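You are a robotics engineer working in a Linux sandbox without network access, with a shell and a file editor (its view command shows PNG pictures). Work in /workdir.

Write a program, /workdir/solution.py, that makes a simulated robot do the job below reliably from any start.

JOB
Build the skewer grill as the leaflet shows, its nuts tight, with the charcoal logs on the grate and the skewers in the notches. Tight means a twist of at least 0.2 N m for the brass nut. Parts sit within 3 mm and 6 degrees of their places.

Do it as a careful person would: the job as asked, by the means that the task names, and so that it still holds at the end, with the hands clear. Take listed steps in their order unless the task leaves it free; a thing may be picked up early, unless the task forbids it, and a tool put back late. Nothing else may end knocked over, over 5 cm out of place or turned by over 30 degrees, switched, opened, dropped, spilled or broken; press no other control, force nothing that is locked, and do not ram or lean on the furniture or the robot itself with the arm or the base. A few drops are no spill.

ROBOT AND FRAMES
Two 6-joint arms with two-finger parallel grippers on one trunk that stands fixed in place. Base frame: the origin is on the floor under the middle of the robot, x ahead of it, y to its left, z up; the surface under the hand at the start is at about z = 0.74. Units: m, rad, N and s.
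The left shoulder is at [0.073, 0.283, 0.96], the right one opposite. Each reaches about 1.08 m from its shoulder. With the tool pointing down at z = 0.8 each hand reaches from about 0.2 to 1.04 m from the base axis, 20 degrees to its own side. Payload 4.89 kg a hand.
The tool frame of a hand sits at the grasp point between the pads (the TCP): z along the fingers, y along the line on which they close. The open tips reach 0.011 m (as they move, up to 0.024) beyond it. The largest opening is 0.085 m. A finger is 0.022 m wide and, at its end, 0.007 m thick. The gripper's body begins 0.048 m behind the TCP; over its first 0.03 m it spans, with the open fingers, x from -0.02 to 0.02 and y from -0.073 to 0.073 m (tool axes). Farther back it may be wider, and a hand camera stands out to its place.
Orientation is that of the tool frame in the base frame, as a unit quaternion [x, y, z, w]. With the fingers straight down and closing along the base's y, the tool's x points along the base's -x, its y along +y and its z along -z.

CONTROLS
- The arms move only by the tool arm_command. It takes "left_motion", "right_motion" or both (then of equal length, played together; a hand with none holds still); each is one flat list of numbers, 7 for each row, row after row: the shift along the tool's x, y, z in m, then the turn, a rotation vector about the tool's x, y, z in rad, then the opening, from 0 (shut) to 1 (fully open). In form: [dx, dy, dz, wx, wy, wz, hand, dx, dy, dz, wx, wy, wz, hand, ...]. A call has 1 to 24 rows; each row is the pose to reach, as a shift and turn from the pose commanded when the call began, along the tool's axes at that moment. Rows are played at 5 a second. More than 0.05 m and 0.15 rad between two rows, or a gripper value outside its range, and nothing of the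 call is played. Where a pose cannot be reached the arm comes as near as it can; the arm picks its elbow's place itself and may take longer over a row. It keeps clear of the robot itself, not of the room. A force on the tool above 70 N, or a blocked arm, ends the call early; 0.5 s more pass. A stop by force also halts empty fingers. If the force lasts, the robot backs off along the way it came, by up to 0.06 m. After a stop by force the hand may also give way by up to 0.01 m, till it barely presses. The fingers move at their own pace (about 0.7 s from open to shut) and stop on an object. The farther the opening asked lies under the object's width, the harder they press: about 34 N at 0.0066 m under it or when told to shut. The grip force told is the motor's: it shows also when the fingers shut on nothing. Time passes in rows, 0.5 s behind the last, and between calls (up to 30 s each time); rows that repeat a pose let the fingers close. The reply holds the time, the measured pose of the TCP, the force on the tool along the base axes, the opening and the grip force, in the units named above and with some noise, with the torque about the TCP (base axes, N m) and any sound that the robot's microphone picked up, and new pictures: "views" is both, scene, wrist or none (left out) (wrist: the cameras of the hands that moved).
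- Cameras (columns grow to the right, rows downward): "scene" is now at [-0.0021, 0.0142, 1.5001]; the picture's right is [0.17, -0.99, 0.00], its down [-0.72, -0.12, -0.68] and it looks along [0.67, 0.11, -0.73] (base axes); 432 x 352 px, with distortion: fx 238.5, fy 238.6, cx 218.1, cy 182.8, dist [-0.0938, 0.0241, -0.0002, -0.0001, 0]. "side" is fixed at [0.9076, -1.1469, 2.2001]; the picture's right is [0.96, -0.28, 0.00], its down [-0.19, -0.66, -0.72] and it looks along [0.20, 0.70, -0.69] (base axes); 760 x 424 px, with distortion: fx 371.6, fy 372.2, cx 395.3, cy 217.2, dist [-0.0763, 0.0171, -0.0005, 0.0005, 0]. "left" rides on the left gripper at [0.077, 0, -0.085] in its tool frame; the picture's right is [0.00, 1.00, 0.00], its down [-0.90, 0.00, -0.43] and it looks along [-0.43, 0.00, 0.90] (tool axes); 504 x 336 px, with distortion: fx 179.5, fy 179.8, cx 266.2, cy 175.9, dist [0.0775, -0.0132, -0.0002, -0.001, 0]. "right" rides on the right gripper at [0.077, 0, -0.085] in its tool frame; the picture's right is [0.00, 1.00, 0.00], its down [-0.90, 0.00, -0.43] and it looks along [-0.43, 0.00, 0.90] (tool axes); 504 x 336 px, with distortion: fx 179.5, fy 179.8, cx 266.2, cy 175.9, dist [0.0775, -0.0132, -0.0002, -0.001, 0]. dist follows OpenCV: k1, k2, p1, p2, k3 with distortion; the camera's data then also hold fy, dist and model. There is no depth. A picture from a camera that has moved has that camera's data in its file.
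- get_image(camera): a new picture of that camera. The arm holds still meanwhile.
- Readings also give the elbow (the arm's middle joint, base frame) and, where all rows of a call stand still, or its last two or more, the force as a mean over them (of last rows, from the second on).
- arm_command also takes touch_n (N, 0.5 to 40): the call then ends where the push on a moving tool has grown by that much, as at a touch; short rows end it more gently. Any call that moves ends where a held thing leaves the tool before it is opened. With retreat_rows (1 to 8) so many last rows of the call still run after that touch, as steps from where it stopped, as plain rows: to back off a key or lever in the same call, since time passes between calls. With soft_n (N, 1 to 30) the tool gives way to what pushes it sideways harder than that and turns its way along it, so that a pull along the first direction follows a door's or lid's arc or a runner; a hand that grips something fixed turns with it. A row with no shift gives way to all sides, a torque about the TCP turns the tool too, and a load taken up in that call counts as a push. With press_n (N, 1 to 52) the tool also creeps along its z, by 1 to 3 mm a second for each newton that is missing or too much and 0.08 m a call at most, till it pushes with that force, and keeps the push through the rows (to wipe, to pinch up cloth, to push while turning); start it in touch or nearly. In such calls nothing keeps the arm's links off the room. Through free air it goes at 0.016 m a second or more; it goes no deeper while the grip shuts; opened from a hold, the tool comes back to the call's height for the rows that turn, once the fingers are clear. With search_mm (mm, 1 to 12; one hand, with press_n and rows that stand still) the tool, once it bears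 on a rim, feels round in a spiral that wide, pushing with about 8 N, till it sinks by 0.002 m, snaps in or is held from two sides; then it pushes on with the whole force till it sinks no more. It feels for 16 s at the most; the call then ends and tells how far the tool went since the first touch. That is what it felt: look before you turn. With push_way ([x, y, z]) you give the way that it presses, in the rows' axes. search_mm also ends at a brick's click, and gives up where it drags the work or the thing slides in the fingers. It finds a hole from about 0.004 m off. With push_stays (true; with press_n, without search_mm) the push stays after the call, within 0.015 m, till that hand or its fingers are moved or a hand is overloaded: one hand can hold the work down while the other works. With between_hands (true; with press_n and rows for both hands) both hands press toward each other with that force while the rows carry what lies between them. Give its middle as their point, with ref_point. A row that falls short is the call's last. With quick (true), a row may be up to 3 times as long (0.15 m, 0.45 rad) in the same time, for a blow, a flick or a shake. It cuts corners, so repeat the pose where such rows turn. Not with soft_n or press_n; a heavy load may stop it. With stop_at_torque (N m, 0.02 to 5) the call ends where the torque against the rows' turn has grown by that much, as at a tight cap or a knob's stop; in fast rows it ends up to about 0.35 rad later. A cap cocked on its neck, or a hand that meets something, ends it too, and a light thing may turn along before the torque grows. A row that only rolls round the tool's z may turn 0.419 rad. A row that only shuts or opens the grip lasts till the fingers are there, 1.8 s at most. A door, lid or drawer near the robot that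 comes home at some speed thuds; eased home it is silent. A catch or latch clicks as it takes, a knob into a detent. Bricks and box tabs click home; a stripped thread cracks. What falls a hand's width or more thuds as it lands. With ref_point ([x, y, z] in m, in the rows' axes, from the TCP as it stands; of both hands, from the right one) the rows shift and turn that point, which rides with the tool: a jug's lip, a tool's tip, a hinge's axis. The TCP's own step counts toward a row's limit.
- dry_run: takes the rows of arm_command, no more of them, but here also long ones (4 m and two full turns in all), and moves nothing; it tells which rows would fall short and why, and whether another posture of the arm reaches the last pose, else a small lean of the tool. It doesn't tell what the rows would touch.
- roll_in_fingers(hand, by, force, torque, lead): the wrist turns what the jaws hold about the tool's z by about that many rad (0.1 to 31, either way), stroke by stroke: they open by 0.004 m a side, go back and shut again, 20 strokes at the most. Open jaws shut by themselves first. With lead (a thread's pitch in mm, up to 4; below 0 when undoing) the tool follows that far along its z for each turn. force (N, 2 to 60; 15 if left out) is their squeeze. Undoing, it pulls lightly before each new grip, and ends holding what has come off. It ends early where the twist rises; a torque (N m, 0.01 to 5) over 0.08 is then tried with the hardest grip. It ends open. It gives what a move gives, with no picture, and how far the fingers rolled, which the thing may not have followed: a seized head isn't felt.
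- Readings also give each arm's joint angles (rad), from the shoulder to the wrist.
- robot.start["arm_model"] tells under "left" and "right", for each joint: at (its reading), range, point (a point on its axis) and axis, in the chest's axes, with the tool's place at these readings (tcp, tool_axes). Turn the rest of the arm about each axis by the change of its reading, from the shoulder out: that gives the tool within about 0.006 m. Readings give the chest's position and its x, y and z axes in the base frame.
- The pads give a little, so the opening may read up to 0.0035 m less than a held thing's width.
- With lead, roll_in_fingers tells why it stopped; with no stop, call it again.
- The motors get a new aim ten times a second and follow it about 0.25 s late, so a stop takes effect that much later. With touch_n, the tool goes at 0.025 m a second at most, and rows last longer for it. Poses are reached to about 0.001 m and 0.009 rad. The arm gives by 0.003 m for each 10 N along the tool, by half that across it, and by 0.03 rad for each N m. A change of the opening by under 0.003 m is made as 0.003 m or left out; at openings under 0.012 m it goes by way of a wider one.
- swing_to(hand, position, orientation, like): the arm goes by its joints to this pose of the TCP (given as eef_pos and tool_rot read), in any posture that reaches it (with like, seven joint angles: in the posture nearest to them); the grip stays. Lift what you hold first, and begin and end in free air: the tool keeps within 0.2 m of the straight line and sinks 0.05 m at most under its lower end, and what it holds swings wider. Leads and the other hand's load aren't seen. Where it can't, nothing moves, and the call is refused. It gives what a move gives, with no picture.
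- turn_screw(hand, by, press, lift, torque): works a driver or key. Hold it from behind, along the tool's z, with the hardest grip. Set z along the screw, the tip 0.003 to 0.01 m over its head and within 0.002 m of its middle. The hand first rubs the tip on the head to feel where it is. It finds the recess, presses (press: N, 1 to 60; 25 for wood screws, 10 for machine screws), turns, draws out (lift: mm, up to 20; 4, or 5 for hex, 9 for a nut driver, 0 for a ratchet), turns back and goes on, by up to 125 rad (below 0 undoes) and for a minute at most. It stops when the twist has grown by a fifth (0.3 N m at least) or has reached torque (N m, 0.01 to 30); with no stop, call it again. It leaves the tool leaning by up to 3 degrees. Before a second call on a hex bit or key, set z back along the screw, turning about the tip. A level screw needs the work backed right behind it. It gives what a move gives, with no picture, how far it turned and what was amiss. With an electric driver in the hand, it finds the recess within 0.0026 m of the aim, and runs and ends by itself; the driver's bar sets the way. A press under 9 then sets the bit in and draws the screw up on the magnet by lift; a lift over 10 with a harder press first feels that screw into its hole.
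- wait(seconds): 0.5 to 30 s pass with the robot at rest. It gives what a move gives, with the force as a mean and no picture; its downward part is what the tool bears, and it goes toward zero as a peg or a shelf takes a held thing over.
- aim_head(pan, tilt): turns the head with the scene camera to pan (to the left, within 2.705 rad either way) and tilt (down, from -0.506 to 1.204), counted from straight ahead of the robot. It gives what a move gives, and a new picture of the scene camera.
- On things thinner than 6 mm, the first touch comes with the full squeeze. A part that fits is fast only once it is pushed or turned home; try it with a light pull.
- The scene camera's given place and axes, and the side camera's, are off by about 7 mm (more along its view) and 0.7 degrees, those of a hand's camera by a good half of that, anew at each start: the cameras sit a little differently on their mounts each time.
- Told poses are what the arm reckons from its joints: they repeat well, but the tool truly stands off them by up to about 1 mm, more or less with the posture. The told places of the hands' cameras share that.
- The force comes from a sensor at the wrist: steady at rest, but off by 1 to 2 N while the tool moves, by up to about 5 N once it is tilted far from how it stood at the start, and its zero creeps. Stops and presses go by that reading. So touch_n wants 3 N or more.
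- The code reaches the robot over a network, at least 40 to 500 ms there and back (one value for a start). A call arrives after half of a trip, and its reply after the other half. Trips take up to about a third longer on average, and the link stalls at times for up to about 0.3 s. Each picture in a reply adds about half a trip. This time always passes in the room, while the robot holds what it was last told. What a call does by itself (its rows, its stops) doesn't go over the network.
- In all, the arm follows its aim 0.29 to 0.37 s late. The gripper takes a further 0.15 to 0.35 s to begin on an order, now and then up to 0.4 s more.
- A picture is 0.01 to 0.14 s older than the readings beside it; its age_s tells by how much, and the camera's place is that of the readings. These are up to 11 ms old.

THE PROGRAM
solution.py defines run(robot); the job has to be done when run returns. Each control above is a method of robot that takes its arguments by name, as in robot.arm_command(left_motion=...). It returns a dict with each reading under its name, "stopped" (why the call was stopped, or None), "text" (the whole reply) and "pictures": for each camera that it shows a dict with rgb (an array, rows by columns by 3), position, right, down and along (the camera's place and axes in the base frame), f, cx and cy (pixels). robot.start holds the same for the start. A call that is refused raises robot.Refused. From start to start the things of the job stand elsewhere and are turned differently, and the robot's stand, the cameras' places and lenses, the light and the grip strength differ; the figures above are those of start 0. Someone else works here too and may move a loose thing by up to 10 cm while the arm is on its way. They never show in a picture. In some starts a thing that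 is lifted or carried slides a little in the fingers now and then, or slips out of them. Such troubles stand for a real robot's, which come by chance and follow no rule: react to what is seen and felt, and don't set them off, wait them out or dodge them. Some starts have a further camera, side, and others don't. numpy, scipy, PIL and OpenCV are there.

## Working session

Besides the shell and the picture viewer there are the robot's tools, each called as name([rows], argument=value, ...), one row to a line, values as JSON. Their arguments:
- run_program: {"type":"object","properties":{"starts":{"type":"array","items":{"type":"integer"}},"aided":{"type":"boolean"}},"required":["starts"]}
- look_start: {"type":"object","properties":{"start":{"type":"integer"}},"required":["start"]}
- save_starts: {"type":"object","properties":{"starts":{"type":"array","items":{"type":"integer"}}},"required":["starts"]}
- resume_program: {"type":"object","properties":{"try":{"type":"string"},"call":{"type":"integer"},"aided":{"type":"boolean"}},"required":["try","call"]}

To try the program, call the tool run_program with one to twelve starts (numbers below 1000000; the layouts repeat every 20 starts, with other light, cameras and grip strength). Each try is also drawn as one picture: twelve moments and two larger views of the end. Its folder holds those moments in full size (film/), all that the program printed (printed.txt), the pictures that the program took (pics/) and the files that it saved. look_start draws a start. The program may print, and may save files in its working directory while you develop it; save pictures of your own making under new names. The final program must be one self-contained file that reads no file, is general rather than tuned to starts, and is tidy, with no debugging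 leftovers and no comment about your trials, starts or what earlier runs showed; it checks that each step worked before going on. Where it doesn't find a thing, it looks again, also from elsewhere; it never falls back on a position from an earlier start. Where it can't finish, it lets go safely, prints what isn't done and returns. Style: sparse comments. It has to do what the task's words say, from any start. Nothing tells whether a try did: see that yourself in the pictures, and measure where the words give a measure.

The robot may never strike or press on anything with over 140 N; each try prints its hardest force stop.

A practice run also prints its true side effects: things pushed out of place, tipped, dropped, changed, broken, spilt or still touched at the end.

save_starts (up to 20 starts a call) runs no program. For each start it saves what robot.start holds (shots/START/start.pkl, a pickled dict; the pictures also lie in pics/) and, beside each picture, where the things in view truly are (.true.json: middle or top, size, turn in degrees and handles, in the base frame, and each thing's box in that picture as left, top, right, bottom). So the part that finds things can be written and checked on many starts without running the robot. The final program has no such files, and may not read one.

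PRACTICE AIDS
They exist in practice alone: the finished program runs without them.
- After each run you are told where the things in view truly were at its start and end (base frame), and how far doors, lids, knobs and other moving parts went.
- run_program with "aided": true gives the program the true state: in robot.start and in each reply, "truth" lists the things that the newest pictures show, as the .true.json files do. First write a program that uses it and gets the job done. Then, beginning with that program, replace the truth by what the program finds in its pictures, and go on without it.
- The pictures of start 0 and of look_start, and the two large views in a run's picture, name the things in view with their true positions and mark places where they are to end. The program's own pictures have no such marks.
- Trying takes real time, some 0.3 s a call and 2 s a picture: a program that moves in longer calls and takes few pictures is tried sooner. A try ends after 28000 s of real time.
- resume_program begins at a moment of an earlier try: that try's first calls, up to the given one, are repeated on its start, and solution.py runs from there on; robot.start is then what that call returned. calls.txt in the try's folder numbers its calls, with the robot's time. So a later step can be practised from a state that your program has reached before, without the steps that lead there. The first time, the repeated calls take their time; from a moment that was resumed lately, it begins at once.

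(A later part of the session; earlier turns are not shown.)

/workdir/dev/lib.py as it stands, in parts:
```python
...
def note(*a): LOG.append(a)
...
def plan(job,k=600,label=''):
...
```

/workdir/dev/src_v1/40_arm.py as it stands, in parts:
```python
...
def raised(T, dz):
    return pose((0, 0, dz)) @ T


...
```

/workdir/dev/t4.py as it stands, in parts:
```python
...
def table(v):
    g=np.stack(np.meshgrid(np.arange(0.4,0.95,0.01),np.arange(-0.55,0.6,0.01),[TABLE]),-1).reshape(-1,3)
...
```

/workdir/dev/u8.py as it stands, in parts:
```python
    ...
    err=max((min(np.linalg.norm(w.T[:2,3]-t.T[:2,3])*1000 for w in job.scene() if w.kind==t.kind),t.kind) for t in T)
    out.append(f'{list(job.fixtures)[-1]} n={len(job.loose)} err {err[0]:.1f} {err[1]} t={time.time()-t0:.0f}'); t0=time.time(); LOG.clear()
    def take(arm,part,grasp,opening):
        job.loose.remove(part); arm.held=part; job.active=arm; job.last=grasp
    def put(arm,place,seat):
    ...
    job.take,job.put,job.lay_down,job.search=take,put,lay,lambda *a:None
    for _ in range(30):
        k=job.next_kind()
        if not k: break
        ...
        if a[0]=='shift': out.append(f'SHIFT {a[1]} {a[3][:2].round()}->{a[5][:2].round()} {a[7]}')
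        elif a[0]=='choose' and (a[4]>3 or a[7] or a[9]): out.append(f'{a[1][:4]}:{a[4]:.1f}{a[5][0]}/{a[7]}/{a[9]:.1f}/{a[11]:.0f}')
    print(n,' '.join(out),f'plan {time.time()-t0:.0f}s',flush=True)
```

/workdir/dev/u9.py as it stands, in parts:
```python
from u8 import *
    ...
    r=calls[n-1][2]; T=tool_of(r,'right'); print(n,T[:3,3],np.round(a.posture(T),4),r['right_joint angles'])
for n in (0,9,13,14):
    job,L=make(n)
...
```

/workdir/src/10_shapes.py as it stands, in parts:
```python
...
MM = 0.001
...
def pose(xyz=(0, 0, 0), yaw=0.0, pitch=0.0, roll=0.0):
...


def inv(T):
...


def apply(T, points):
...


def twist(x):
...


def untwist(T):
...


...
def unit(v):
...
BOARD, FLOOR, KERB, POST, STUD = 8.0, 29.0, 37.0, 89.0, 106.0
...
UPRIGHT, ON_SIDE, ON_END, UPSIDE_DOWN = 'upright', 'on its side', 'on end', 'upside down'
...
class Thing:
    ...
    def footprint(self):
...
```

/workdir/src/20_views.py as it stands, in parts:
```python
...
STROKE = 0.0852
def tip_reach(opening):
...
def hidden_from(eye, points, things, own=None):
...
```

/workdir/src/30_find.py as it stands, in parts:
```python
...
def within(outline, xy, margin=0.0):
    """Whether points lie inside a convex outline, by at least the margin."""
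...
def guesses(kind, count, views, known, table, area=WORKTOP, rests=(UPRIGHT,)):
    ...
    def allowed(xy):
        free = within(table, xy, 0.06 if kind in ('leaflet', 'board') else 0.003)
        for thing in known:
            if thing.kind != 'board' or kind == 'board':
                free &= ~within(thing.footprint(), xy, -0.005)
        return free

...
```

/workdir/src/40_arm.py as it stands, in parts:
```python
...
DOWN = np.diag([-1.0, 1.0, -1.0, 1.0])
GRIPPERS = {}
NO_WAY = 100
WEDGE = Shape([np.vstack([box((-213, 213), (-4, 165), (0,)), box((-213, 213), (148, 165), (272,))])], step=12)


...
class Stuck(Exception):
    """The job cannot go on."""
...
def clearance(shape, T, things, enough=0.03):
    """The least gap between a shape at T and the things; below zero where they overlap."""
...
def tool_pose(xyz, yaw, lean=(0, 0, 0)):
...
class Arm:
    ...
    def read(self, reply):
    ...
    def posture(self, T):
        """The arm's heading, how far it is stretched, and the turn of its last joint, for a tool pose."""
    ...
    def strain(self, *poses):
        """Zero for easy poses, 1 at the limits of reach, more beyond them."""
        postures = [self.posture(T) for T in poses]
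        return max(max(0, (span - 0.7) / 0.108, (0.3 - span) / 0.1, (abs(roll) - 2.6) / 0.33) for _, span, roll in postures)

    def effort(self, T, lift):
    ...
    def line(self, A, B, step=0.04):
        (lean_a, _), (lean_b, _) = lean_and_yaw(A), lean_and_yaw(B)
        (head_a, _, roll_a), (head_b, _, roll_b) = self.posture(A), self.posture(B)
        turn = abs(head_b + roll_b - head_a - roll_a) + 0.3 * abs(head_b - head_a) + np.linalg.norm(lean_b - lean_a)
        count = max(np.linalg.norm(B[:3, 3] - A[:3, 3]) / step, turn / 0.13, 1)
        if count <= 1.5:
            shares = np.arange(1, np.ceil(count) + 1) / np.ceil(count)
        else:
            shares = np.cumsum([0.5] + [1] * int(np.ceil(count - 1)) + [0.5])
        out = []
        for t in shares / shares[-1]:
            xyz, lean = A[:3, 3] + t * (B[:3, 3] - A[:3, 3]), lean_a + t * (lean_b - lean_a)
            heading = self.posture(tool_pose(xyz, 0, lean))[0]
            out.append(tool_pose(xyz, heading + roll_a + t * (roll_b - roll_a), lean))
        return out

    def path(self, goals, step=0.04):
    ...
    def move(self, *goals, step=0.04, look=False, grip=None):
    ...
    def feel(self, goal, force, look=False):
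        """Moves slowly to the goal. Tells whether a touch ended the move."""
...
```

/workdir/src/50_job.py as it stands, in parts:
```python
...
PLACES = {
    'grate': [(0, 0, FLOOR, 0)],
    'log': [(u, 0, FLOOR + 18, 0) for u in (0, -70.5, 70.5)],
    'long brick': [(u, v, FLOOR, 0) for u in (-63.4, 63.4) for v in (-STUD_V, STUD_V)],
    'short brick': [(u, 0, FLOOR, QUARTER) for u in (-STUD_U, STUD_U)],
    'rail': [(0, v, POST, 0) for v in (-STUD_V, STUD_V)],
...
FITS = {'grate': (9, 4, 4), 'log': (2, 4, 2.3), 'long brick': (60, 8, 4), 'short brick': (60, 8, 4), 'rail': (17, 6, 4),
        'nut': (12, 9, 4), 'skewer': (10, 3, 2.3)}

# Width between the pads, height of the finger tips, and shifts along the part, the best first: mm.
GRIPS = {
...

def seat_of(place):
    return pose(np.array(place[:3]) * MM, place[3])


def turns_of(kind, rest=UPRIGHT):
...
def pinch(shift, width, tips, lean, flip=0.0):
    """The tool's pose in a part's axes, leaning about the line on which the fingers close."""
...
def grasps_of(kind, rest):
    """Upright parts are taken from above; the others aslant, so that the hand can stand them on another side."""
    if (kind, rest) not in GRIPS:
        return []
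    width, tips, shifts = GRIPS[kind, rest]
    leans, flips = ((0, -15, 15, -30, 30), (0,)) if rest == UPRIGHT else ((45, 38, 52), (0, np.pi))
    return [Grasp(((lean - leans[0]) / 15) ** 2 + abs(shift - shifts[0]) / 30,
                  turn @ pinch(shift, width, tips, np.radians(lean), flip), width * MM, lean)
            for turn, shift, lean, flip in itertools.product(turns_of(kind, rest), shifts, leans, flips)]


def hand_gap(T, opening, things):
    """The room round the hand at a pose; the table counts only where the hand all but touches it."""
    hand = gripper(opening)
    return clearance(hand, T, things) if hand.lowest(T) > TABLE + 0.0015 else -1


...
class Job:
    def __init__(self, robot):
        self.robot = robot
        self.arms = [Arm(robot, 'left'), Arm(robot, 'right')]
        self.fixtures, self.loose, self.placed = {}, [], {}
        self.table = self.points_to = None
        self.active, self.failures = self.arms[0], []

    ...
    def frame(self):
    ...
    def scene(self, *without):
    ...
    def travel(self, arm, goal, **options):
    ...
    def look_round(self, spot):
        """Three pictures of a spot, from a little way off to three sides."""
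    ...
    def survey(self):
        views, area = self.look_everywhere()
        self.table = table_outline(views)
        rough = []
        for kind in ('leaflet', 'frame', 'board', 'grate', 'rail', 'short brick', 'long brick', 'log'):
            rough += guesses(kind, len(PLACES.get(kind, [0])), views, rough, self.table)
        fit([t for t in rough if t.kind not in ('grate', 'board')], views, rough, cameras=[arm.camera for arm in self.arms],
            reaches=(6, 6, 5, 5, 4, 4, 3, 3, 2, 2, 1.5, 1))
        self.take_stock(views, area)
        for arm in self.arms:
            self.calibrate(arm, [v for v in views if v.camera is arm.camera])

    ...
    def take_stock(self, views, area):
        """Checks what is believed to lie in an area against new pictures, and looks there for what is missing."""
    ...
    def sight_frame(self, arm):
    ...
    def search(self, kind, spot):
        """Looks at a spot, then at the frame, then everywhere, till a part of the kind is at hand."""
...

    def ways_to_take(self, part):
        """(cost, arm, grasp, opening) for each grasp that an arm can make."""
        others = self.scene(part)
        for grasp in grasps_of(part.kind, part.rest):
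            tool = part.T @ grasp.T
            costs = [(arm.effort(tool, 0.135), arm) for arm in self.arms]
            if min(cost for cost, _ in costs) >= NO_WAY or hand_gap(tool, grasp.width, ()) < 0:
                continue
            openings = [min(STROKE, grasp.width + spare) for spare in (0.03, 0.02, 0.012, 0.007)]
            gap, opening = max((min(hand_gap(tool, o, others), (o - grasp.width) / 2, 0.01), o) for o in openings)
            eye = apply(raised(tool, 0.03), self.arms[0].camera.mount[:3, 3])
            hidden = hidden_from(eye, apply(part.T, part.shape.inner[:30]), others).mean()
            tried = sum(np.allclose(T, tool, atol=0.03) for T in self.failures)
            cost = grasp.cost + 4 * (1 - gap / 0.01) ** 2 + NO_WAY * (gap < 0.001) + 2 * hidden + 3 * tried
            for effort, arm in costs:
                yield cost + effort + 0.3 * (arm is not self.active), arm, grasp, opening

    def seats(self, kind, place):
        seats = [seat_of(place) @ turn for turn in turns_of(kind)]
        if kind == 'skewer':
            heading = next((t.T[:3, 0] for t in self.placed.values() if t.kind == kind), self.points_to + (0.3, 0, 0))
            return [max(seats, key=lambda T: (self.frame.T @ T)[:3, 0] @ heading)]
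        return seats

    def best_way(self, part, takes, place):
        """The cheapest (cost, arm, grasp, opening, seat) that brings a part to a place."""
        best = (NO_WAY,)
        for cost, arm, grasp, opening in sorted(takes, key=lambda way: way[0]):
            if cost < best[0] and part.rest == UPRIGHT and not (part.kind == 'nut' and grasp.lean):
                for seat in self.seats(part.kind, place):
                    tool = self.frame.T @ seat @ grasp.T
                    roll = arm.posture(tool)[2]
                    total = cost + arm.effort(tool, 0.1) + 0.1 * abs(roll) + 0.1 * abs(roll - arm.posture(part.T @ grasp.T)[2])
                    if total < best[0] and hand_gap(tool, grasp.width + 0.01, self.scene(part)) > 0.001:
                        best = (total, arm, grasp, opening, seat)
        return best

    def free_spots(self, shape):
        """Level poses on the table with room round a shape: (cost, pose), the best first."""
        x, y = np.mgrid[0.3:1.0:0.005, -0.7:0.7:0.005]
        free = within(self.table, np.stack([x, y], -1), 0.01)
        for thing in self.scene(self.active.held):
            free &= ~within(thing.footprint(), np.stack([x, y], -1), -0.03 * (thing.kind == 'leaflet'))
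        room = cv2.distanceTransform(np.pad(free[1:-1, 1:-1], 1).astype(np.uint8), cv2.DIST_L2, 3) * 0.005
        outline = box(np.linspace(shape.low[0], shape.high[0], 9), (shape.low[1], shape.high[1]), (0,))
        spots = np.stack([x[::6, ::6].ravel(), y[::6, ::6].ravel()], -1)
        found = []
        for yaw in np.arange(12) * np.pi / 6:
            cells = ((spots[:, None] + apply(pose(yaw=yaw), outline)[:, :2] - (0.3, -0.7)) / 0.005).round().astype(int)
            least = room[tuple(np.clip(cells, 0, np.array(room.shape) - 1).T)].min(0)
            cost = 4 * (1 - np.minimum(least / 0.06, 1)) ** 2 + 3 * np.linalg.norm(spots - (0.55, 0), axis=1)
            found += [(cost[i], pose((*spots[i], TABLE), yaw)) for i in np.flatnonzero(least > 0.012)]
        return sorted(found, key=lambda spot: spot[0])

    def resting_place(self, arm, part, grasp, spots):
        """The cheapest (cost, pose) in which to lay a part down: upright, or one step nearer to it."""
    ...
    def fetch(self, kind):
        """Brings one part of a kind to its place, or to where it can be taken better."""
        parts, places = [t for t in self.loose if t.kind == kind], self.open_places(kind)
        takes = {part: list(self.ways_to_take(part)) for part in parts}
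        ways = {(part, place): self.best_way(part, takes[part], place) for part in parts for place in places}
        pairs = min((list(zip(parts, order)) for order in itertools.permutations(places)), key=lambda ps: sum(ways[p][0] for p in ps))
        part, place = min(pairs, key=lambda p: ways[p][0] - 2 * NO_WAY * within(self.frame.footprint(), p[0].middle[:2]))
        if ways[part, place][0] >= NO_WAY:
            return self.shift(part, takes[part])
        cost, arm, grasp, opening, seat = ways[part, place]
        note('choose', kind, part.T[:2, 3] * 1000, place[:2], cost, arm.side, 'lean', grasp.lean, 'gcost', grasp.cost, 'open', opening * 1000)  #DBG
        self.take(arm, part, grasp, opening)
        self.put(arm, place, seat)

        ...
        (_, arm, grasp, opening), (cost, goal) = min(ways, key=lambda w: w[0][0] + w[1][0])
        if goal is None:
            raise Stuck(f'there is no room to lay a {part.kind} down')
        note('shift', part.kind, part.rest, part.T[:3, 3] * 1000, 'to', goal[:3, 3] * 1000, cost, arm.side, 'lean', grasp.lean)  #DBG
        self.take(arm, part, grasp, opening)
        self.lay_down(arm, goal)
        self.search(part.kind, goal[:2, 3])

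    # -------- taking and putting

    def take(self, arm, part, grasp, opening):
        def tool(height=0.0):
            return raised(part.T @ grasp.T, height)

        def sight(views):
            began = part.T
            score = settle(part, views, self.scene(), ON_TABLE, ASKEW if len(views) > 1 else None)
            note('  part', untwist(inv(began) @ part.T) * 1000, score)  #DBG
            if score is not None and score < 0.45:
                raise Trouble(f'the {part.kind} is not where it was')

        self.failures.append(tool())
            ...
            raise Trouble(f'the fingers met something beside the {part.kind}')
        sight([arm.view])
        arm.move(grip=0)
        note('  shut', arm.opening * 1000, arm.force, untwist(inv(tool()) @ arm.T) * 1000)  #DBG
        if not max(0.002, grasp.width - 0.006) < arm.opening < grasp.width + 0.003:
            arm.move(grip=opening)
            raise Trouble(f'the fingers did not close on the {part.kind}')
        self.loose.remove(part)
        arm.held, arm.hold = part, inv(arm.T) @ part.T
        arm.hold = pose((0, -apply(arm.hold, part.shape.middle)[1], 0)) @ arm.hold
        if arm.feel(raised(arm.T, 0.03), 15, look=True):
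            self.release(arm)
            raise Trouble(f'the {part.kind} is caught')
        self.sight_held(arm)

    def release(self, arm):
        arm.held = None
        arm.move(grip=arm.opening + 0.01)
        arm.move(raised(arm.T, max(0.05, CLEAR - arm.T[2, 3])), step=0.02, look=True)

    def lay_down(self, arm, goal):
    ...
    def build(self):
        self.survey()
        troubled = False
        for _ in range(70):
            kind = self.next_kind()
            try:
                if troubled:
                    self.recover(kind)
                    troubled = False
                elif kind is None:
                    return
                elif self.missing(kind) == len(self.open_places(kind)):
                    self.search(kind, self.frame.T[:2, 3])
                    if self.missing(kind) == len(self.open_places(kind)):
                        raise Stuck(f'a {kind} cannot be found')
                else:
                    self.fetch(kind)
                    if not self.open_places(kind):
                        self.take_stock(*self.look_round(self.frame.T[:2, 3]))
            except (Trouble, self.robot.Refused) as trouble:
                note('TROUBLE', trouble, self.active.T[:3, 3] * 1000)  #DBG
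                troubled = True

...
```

```bash
cd /workdir/dev && export OMP_NUM_THREADS=1 OPENBLAS_NUM_THREADS=1 && sed -i '/^for k in m/d' u9.py && sed -i 's/for n in (0,9,13,14):/for n in (0,9,13,14,1,5,6,10,18):/' u9.py && python3 u9.py | sed 's/np.float64//g'
```

```text
[array([0.06, 0.42, 0.96]), array([ 0.06, -0.42,  0.96])]
168 [0.81 0.09 0.9 ] [ 0.45  0.82 -0.45] [0.454, 1.319, 0.0, 0.052, 1.379, 1.573, 0.454]
174 [0.81 0.1  0.89] [ 0.46  0.82 -0.47] [0.459, 1.33, 0.0, 0.061, 1.403, 1.569, 0.464]
181 [0.8  0.1  0.91] [ 0.47  0.82 -0.46] [0.466, 1.332, 0.0, 0.019, 1.358, 1.576, 0.463]
182 [0.8 0.1 0.9] [ 0.47  0.82 -0.47] [0.469, 1.333, 0.0, 0.021, 1.365, 1.576, 0.466]
183 [0.8  0.11 0.9 ] [ 0.47  0.82 -0.47] [0.469, 1.339, 0.0, 0.021, 1.372, 1.567, 0.466]
184 [0.8  0.11 0.89] [ 0.47  0.82 -0.47] [0.475, 1.333, 0.0, 0.049, 1.4, 1.571, 0.471]
187 [0.8  0.11 0.91] [ 0.47  0.82 -0.47] [0.473, 1.326, 0.0, 0.021, 1.37, 1.571, 0.469]
0 [753. 214.] [[(0.627), (0.634), (0.657)], [(0.842), (0.848), (0.865)]] 0.1
0 [868. -56.] [[(0.841), (0.847), (0.864)], [(0.789), (0.795), (0.814)]] 0.081
0 [869. 214.] [[(0.738), (0.744), (0.764)], [(0.93), (0.935), (0.951)]] 0.058
0 [752. -56.] [[(0.744), (0.75), (0.769)], [(0.686), (0.693), (0.713)]] 0.1
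9 [750. 207.] [[(0.626), (0.633), (0.656)], [(0.835), (0.84), (0.858)]] 0.1
9 [888. -53.] [[(0.856), (0.862), (0.878)], [(0.809), (0.815), (0.833)]] 0.071
9 [865. 217.] [[(0.734), (0.74), (0.759)], [(0.929), (0.934), (0.95)]] 0.054
9 [773. -62.] [[(0.764), (0.77), (0.788)], [(0.701), (0.708), (0.728)]] 0.1
13 [776. 216.] [[(0.649), (0.656), (0.678)], [(0.86), (0.866), (0.883)]] 0.1
13 [911. -46.] [[(0.873), (0.878), (0.895)], [(0.832), (0.838), (0.855)]] 0.06
13 [892. 224.] [[(0.758), (0.764), (0.783)], [(0.954), (0.959), (0.974)]] 0.083
13 [795. -54.] [[(0.778), (0.784), (0.802)], [(0.725), (0.731), (0.751)]] 0.1
14 [752. 225.] [[(0.623), (0.63), (0.653)], [(0.849), (0.854), (0.871)]] 0.1
14 [867. -45.] [[(0.835), (0.84), (0.857)], [(0.793), (0.799), (0.817)]] 0.089
14 [868. 225.] [[(0.734), (0.741), (0.76)], [(0.936), (0.941), (0.956)]] 0.091
14 [751. -45.] [[(0.736), (0.743), (0.762)], [(0.69), (0.697), (0.717)]] 0.1
1 [752. 275.] [[(0.611), (0.618), (0.641)], [(0.883), (0.889), (0.905)]] 0.1
1 [867.   5.] [[(0.811), (0.816), (0.834)], [(0.815), (0.821), (0.838)]] 0.092
1 [868. 275.] [[(0.724), (0.73), (0.75)], [(0.968), (0.973), (0.988)]] 0.098
1 [751.   5.] [[(0.71), (0.716), (0.736)], [(0.715), (0.721), (0.741)]] 0.1
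5 [650. 226.] [[(0.527), (0.536), (0.562)], [(0.778), (0.784), (0.802)]] 0.1
5 [767. -44.] [[(0.749), (0.756), (0.775)], [(0.704), (0.711), (0.731)]] 0.084
5 [766. 226.] [[(0.636), (0.644), (0.666)], [(0.86), (0.865), (0.882)]] 0.098
5 [651. -45.] [[(0.656), (0.663), (0.685)], [(0.604), (0.612), (0.635)]] 0.1
6 [689. 257.] [[(0.555), (0.563), (0.588)], [(0.827), (0.833), (0.85)]] 0.1
6 [811. -10.] [[(0.769), (0.775), (0.794)], [(0.759), (0.765), (0.784)]] 0.079
6 [805. 260.] [[(0.666), (0.673), (0.694)], [(0.911), (0.916), (0.932)]] 0.059
6 [695. -13.] [[(0.673), (0.68), (0.701)], [(0.658), (0.665), (0.687)]] 0.1
10 [652.  75.] [[(0.59), (0.598), (0.622)], [(0.676), (0.683), (0.704)]] 0.1
10 [ 768. -195.] [[(0.841), (0.846), (0.863)], [(0.647), (0.654), (0.676)]] 0.098
10 [768.  75.] [[(0.691), (0.698), (0.719)], [(0.767), (0.773), (0.792)]] 0.081
10 [ 652. -195.] [[(0.757), (0.763), (0.782)], [(0.538), (0.547), (0.573)]] 0.1
18 [646. 171.] [[(0.542), (0.55), (0.576)], [(0.736), (0.742), (0.761)]] 0.1
18 [ 738. -109.] [[(0.762), (0.769), (0.787)], [(0.65), (0.657), (0.679)]] 0.1
18 [762. 161.] [[(0.652), (0.659), (0.681)], [(0.814), (0.82), (0.837)]] 0.098
18 [622. -98.] [[(0.668), (0.675), (0.697)], [(0.553), (0.561), (0.587)]] 0.1
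```

```bash
cd /workdir && export OMP_NUM_THREADS=1 OPENBLAS_NUM_THREADS=1
python3 - <<'E'
p='/workdir/src/50_job.py'; s=open(p).read()
def rep(a,b):
    global s
    assert s.count(a)==1,(s.count(a),a)
    s=s.replace(a,b)
a=s.index("# Width between the pads"); b=s.index("def seat_of")
s=s[:a]+'''# Width between the pads, then heights of the finger tips and shifts along the part, the best first: mm.
GRIPS = {
    ('grate', UPRIGHT): (58, (10.5,), (-35, 35, -55, 55)), ('log', UPRIGHT): (32, (5, 9), (0, -12, 12)),
    ('long brick', UPRIGHT): (18, (35, 47), (0, -15, 15, -30, 30)), ('short brick', UPRIGHT): (18, (35, 47), (0, -15, 15)),
    ('rail', UPRIGHT): (4, (7,), (-46, 46, 0)), ('nut', UPRIGHT): (25, (3,), (0,)), ('skewer', UPRIGHT): (4, (5,), (80, -80)),
    ('log', ON_END): (32, (35,), (8,)), ('nut', ON_SIDE): (25, (6,), (6,)), ('nut', UPSIDE_DOWN): (25, (2,), (5,)),
    ('long brick', ON_SIDE): (60, (2.5,), (20, 0, 40)), ('long brick', ON_END): (18, (85,), (15,)),
    ('short brick', ON_SIDE): (60, (2.5,), (15, 0, 30)), ('short brick', ON_END): (18, (58,), (15,)),
}

# A grasp is the tool's pose in the part's axes; a take adds the arm, the opening, and a slight lean that the grip undoes.
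Grasp = collections.namedtuple('Grasp', 'cost T width lean')
Take = collections.namedtuple('Take', 'cost arm grasp opening approach')


'''+s[b:]
a=s.index("    width, tips, shifts = GRIPS[kind, rest]"); b=s.index("def hand_gap")
s=s[:a]+'''    width, heights, shifts = GRIPS[kind, rest]
    leans, flips = ((0, -15, 15, -30, 30), (0,)) if rest == UPRIGHT else ((45, 38, 52), (0, np.pi))
    grasps = [Grasp(((lean - leans[0]) / 15) ** 2 + abs(shift - shifts[0]) / 35 + 2 * (tips != heights[0]),
                    turn @ pinch(shift, width, tips, np.radians(lean), flip), width * MM, lean)
              for turn, tips, shift, lean, flip in itertools.product(turns_of(kind, rest), heights, shifts, leans, flips)]
    return sorted(grasps, key=lambda grasp: grasp.cost)


'''+s[b:]
a=s.index("    def ways_to_take"); b=s.index("    def seats(")
s=s[:a]+'''    def ways_to_take(self, part):
        """The takes that the arms can make of a part, the cheapest first."""
        others, takes = self.scene(part), []
        for grasp, arm in itertools.product(grasps_of(part.kind, part.rest), self.arms):
            if len(takes) > 24 and grasp.cost > min(take.cost for take in takes) + 3:
                break
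            for roll in (0, 0.05, -0.05, 0.1, -0.1, 0.15, -0.15):
                approach = pose(roll=roll) @ grasp.T
                tool = part.T @ approach
                cost = grasp.cost + arm.effort(tool, 0.045) + 20 * abs(roll) + 0.3 * (arm is not self.active)
                if cost < NO_WAY and hand_gap(tool, grasp.width, ()) > 0:
                    spares = [spare for spare in (0.03, 0.02, 0.012, 0.007) if spare > 2.5 * abs(roll) * part.shape.high[2]]
                    gap, opening = max((min(hand_gap(tool, min(STROKE, grasp.width + spare), others), spare / 2, 0.01),
                                        min(STROKE, grasp.width + spare)) for spare in spares)
                    if gap > 0.001:
                        eye = apply(raised(tool, 0.03), arm.camera.mount[:3, 3])
                        cost += 4 * (1 - gap / 0.01) ** 2 + 2 * hidden_from(eye, apply(part.T, part.shape.inner[:30]), others).mean()
                        cost += 3 * sum(np.allclose(T, tool, atol=0.03) for T in self.failures)
                        takes.append(Take(cost, arm, grasp, opening, approach))
                        break
                elif arm.posture(tool)[1] > 0.86:
                    break
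        return sorted(takes, key=lambda take: take.cost)

'''+s[b:]
a=s.index("    def best_way"); b=s.index("    def free_spots(")
s=s[:a]+'''    def best_way(self, part, takes, place):
        """The cheapest (cost, take, seat) that brings a part to a place."""
        best = (NO_WAY, None, None)
        for take in takes:
            arm, grasp = take.arm, take.grasp
            if take.cost < best[0] and part.rest == UPRIGHT and not (part.kind == 'nut' and grasp.lean):
                for seat in self.seats(part.kind, place):
                    tool = self.frame.T @ seat @ grasp.T
                    roll = arm.posture(tool)[2]
                    cost = take.cost + arm.effort(tool, (FITS[part.kind][0] + 5) * MM)
                    cost += 0.1 * abs(roll) + 0.1 * abs(roll - arm.posture(part.T @ grasp.T)[2])
                    if cost < best[0] and hand_gap(tool, grasp.width + 0.008, self.scene(part)) > 0.001:
                        best = (cost, take, seat)
        return best

'''+s[b:]
a=s.index("        if ways[part, place][0] >= NO_WAY:"); b=s.index("    # -------- taking and putting")
s=s[:a]+'''        cost, take, seat = ways[part, place]
        if take is None:
            return self.make_way(part, takes[part])
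        note('choose', kind, part.T[:2, 3] * 1000, place[:2], cost, take.arm.side, 'lean', take.grasp.lean, 'gcost', take.grasp.cost, 'open', take.opening * 1000, 'roll', untwist(take.approach @ inv(take.grasp.T))[3])  #DBG
        self.take(part, take)
        self.put(take.arm, place, seat)

    def make_way(self, part, takes):
        """Shifts a part that cannot go straight to its place, or else the neighbour that hems it in."""
        if takes:
            return self.shift(part, takes)
        gaps = {t: clearance(part.shape, part.T, [t], 0.1) for t in self.loose if t is not part}
        for neighbour in sorted(gaps, key=gaps.get)[:2]:
            takes = self.ways_to_take(neighbour)
            if takes and gaps[neighbour] < 0.06:
                return self.shift(neighbour, takes)
        raise Stuck(f'a {part.kind} lies where no hand can take it')

    def shift(self, part, takes, *keep_clear):
        """Lays a part down again in the open, where both arms reach it, and a step nearer to upright."""
        spots = self.free_spots(part.shape, *keep_clear)
        ways = [(take, *self.resting_place(take.arm, part, take.grasp.T, spots)) for take in takes[:8]]
        take, cost, goal = min(ways, key=lambda way: way[0].cost + way[1], default=(None, None, None))
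        if goal is None:
            raise Stuck(f'a {part.kind} cannot be moved out of the way')
        note('shift', part.kind, part.rest, part.T[:3, 3] * 1000, 'to', goal[:3, 3] * 1000, cost, take.arm.side, 'lean', take.grasp.lean)  #DBG
        self.take(part, take)
        self.lay_down(take.arm, goal)
        self.search(part.kind, goal[:2, 3])

    def pull_needed(self):
        """The least pull on the empty frame, in its own axes, that brings all four studs within easy reach."""
        def worst(pull):
            tools = [self.frame.T @ pose(pull) @ seat_of(place) @ pinch(0, 25, 3, 0) for place in PLACES['nut']]
            return max(min(arm.posture(raised(tool, 0.017))[1] for arm in self.arms) for tool in tools)

        pulls = [np.array(way) * d for d in np.arange(0, 0.043, 0.003) for way in ((1, 0, 0), (-1, 0, 0), (0, 1, 0), (0, -1, 0))]
        allowed = [pull for pull in pulls if np.linalg.norm(apply(self.frame.T, pull) - self.frame_began) < 0.043]
        if worst((0, 0, 0)) < 0.802 or not allowed:
            return None
        pull = min(allowed, key=lambda pull: max(worst(pull), 0.79) + 0.01 * np.linalg.norm(pull))
        return pull if np.linalg.norm(pull) > 0.005 else None

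    def draw_frame_near(self, pull):
        """Clears the way, then hooks the shut fingers behind the kerb and draws the frame along the table."""
        moved = Thing('frame', self.frame.T @ pose(pull))
        for thing in self.loose:
            if clearance(thing.shape, thing.T, [moved], 0.1) < min(0.025, clearance(thing.shape, thing.T, [self.frame], 0.1) - 0.005):
                return self.shift(thing, self.ways_to_take(thing), moved)
        way = unit(pull)
        start = way * (0.099, 0.0155, 0) + (0, 0, (FLOOR + 2.5) * MM + tip_reach(0))
        hooks = [pose(start, np.arctan2(way[1], way[0]) + turn) @ DOWN for turn in (0, np.pi)]
        arm, hook = min(itertools.product(self.arms, hooks), key=lambda pair: pair[0].effort(self.frame.T @ pair[1], 0.08))
        note('pull', pull * 1000, arm.side)  #DBG
        self.travel(arm, raised(self.frame.T @ hook, 0.08), look=True, grip=0)
        self.sight_frame(arm)
        arm.move(raised(self.frame.T @ hook, 0.015), step=0.02)
        if not arm.feel(self.frame.T @ hook, 5):
            arm.feel(self.frame.T @ pose(pull + 0.006 * way) @ hook, 40)
            note('  pulled', arm.stopped, arm.force)  #DBG
            arm.move(pose(-0.006 * self.frame.T[:3, :3] @ way) @ arm.T)
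            self.frame.T = self.frame.T @ pose(way * (way @ apply(inv(self.frame.T), arm.T[:3, 3]) - way @ start))
        self.take_stock(*self.look_round(self.frame.T[:2, 3]))

'''+s[b:]
rep('''    def take(self, arm, part, grasp, opening):
        def tool(height=0.0):
            return raised(part.T @ grasp.T, height)
''','''    def take(self, part, take):
        _, arm, grasp, opening, approach = take

        def tool(height=0.0):
            return raised(part.T @ approach, height)
''')
rep('''        arm.held, arm.hold = part, inv(arm.T) @ part.T
        arm.hold = pose((0, -apply(arm.hold, part.shape.middle)[1], 0)) @ arm.hold
''','''        arm.held, arm.hold = part, twist(untwist(inv(arm.T) @ tool()) * (1, 0, 1, 0, 1, 0)) @ inv(grasp.T)
''')
rep("def free_spots(self, shape):","def free_spots(self, shape, *keep_clear):")
rep("for thing in self.scene(self.active.held):","for thing in self.scene(self.active.held) + list(keep_clear):")
rep("arm.move(grip=arm.opening + 0.01)","arm.move(grip=arm.opening + 0.008)")
rep("self.table = self.points_to = None","self.table = self.points_to = self.frame_began = None")
rep('''        self.take_stock(views, area)
        for arm in self.arms:''','''        self.take_stock(views, area)
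        self.frame_began = self.frame.T[:3, 3]
        for arm in self.arms:''')
rep('''                elif kind is None:
                    return
''','''                elif kind is None:
                    return
                elif not self.placed and self.pull_needed() is not None:
                    self.draw_frame_near(self.pull_needed())
''')
open(p,'w').write(s)

p='/workdir/src/40_arm.py'; s=open(p).read()
rep('''            out.append(tool_pose(xyz, heading + roll_a + t * (roll_b - roll_a), lean))
        return out
''','''            out.append(self.within_reach(tool_pose(xyz, heading + roll_a + t * (roll_b - roll_a), lean)))
        return out

    def within_reach(self, T):
        for _ in range(3):
            T = pose(max(0, self.posture(T)[1] - SPAN) * unit((self.base - T[:3, 3]) * (1, 1, 0))) @ T
        return T
''')
rep("(span - 0.7) / 0.108","(span - 0.7) / (SPAN - 0.702)")
rep("NO_WAY = 100\n","NO_WAY = 100\nSPAN = 0.811\n")
open(p,'w').write(s)

p='/workdir/src/30_find.py'; s=open(p).read()
rep('''                free &= ~within(thing.footprint(), xy, -0.005)
''','''                free &= ~within(thing.footprint(), xy, -0.12 if (thing.kind, kind) == ('leaflet', 'board') else -0.005)
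''')
open(p,'w').write(s)

p='/workdir/dev/u8.py'; s=open(p).read()
rep('''    def take(arm,part,grasp,opening):
        job.loose.remove(part); arm.held=part; job.active=arm; job.last=grasp''','''    def take(part,t):
        job.loose.remove(part); t.arm.held=part; job.active=t.arm''')
rep('''    for _ in range(30):
''','''    job.frame_began=job.frame.T[:3,3]
    def trav(*a,**k): raise KeyError
    job.travel=trav
    while job.pull_needed() is not None:
        p=job.pull_needed()
        try: job.draw_frame_near(p)
        except KeyError: job.frame.T=job.frame.T@pose(p); out.append(f'PULL {p*1000}')
    for _ in range(26):
''')
rep("(a[4]>3 or a[7] or a[9])","(a[4]>3 or a[7] or a[9] or abs(a[13])>0.01)")
rep("/{a[11]:.0f}')","/{a[11]:.0f}/{a[13]:.2f}'.replace('/0.00','').replace('/-0.00',''))")
rep("{list(job.fixtures)[-1]} ","{job.fixtures['board'].T[:2,3]} ")
rep("out.append(f'{job.fixtures['board']","out.append(f'{job.fixtures[\"board\"]") if 0 else None
s=s.replace("f'{job.fixtures['board'].T[:2,3]} ","f'{job.fixtures[\"board\"].T[:2,3]} ")
open(p,'w').write(s)
E
cd dev; python3 u8.py fresh 0 1 2 3 4 5 6 7 8 9 > a.txt 2>&1 & python3 u8.py fresh 10 11 12 13 14 15 16 17 18 19 > b.txt 2>&1; wait; cat a.txt b.txt | cut -c1-520
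```

```text
0 [ 0.73 -0.33] n=20 err 2.2 skewer t=26 long:1.6l/0/0.4/48 skew:2.3r/-15/1.0/34 skew:3.0r/-15/1.0/34 skew:3.8l/15/1.0/34 plan 13s
1 [ 0.84 -0.27] n=20 err 2.2 skewer t=24 PULL [ 0. 30.  0.] SHIFT long brick [693. 282.]->[ 630. -220.] left SHIFT nut [704.  -2.]->[ 690. -160.] left log:2.0l/0/0.0/62/-0.05 nut:2.0l/0/0.0/55/-0.05 SHIFT nut [814. 324.]->[630. -10.] left skew:3.1r/15/1.0/34 plan 20s
2 [ 0.66 -0.49] n=20 err 2.4 skewer t=26 log:0.7l/0/0.3/62 log:1.3l/0/0.3/44 nut:4.5l/0/0.0/55/-0.10 nut:5.2r/0/0.0/55/-0.10 plan 29s
3 [ 0.67 -0.42] n=20 err 1.1 skewer t=22 log:0.5l/0/0.3/62 long:0.8l/0/0.4/38 plan 21s
4 [ 0.55 -0.48] n=20 err 0.9 log t=22 nut:4.0l/0/0.0/55 plan 19s
5 [ 0.65 -0.33] n=20 err 2.7 log t=24 log:1.2l/0/0.3/44 long:3.3l/-15/1.9/30 nut:6.3l/0/0.0/55/-0.05 plan 28s
6 [ 0.64 -0.31] n=20 err 2.1 skewer t=27 log:4.5l/15/1.3/39 nut:3.7l/0/0.0/55/-0.10 nut:5.2r/0/0.0/55/-0.05 skew:2.0r/-15/1.0/34 plan 32s
7 [ 0.58 -0.37] n=20 err 1.0 log t=27 log:3.9l/-15/1.3/39 nut:3.0l/0/0.0/55 plan 27s
8 [ 0.56 -0.32] n=20 err 1.2 long brick t=26 log:5.7l/15/1.3/39/0.10 plan 18s
9 [ 0.78 -0.34] n=20 err 1.3 skewer t=29 PULL [ 0. 24.  0.] log:2.4l/15/1.3/44 log:8.8l/-15/3.3/44/0.15 long:0.6l/0/0.4/38 nut:3.2l/0/0.0/55 nut:5.7r/0/0.0/55 skew:2.2r/-15/1.0/34 skew:2.5r/-15/1.0/34 plan 34s
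10 [ 0.74 -0.44] n=20 err 1.4 skewer t=26 nut:5.1r/0/0.0/55/0.05 nut:6.2l/0/0.0/55/-0.05 plan 31s
11 [ 0.76 -0.42] n=20 err 1.2 skewer t=27 grat:2.5r/0/2.0/85 long:1.1l/0/0.4/48 shor:1.9l/-15/1.0/48 rail:3.3l/0/0.0/11/-0.05 SHIFT nut [895.  13.]->[570. -10.] right plan 22s
12 [ 0.61 -0.29] n=20 err 1.2 skewer t=24 log:5.6l/15/1.3/39/0.10 plan 13s
13 [ 0.71 -0.34] n=20 err 2.2 skewer t=23 PULL [ 0. 42.  0.] SHIFT nut [723. 189.]->[630. 290.] left SHIFT nut [729.  76.]->[720. 290.] left grat:1.0l/0/0.6/85 log:1.4l/0/0.3/44 long:2.0l/-15/1.0/48 skew:2.6r/-15/1.0/34 skew:2.6r/-15/1.0/34 skew:3.3l/15/1.0/34 plan 12s
14 [ 0.81 -0.29] n=20 err 3.0 skewer t=21 grat:4.2r/0/0.0/65/0.05 log:0.6l/0/0.3/52 nut:5.2l/0/0.0/55/-0.10 nut:5.8r/0/0.0/55/-0.10 skew:2.4r/-15/1.0/34 skew:3.6l/15/1.0/34 skew:6.3r/0/4.6/34 plan 25s
15 [ 0.49 -0.22] n=20 err 1.7 rail t=23 log:1.5l/15/1.3/62 nut:4.7r/0/0.0/55/-0.05 plan 27s
16 [ 0.81 -0.3 ] n=20 err 1.5 skewer t=27 log:0.7l/0/0.3/52 long:2.7l/0/0.0/30/-0.05 nut:3.4r/0/0.0/55 SHIFT nut [708. 184.]->[600. -10.] right skew:2.4r/-15/1.0/34 skew:3.8l/15/1.0/34 skew:5.4r/-30/4.0/34 plan 32s
17 [ 0.58 -0.47] n=20 err 1.7 skewer t=27 log:2.6l/0/0.3/39 SHIFT long brick [523. 167.]->[750. 230.] left log:3.8l/0/0.0/39/-0.10 nut:5.0r/0/0.0/55/-0.10 plan 45s
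18 [ 0.73 -0.4 ] n=20 err 2.4 skewer t=27 grat:0.9l/0/0.6/85 rail:2.1l/0/0.0/16/-0.05 nut:4.7l/0/0.0/55/0.05 plan 21s
19 [ 0.56 -0.38] n=20 err 1.4 short brick t=27 log:0.7l/0/0.3/52 nut:3.2l/0/0.0/55 nut:3.7l/0/0.0/55 plan 32s
```

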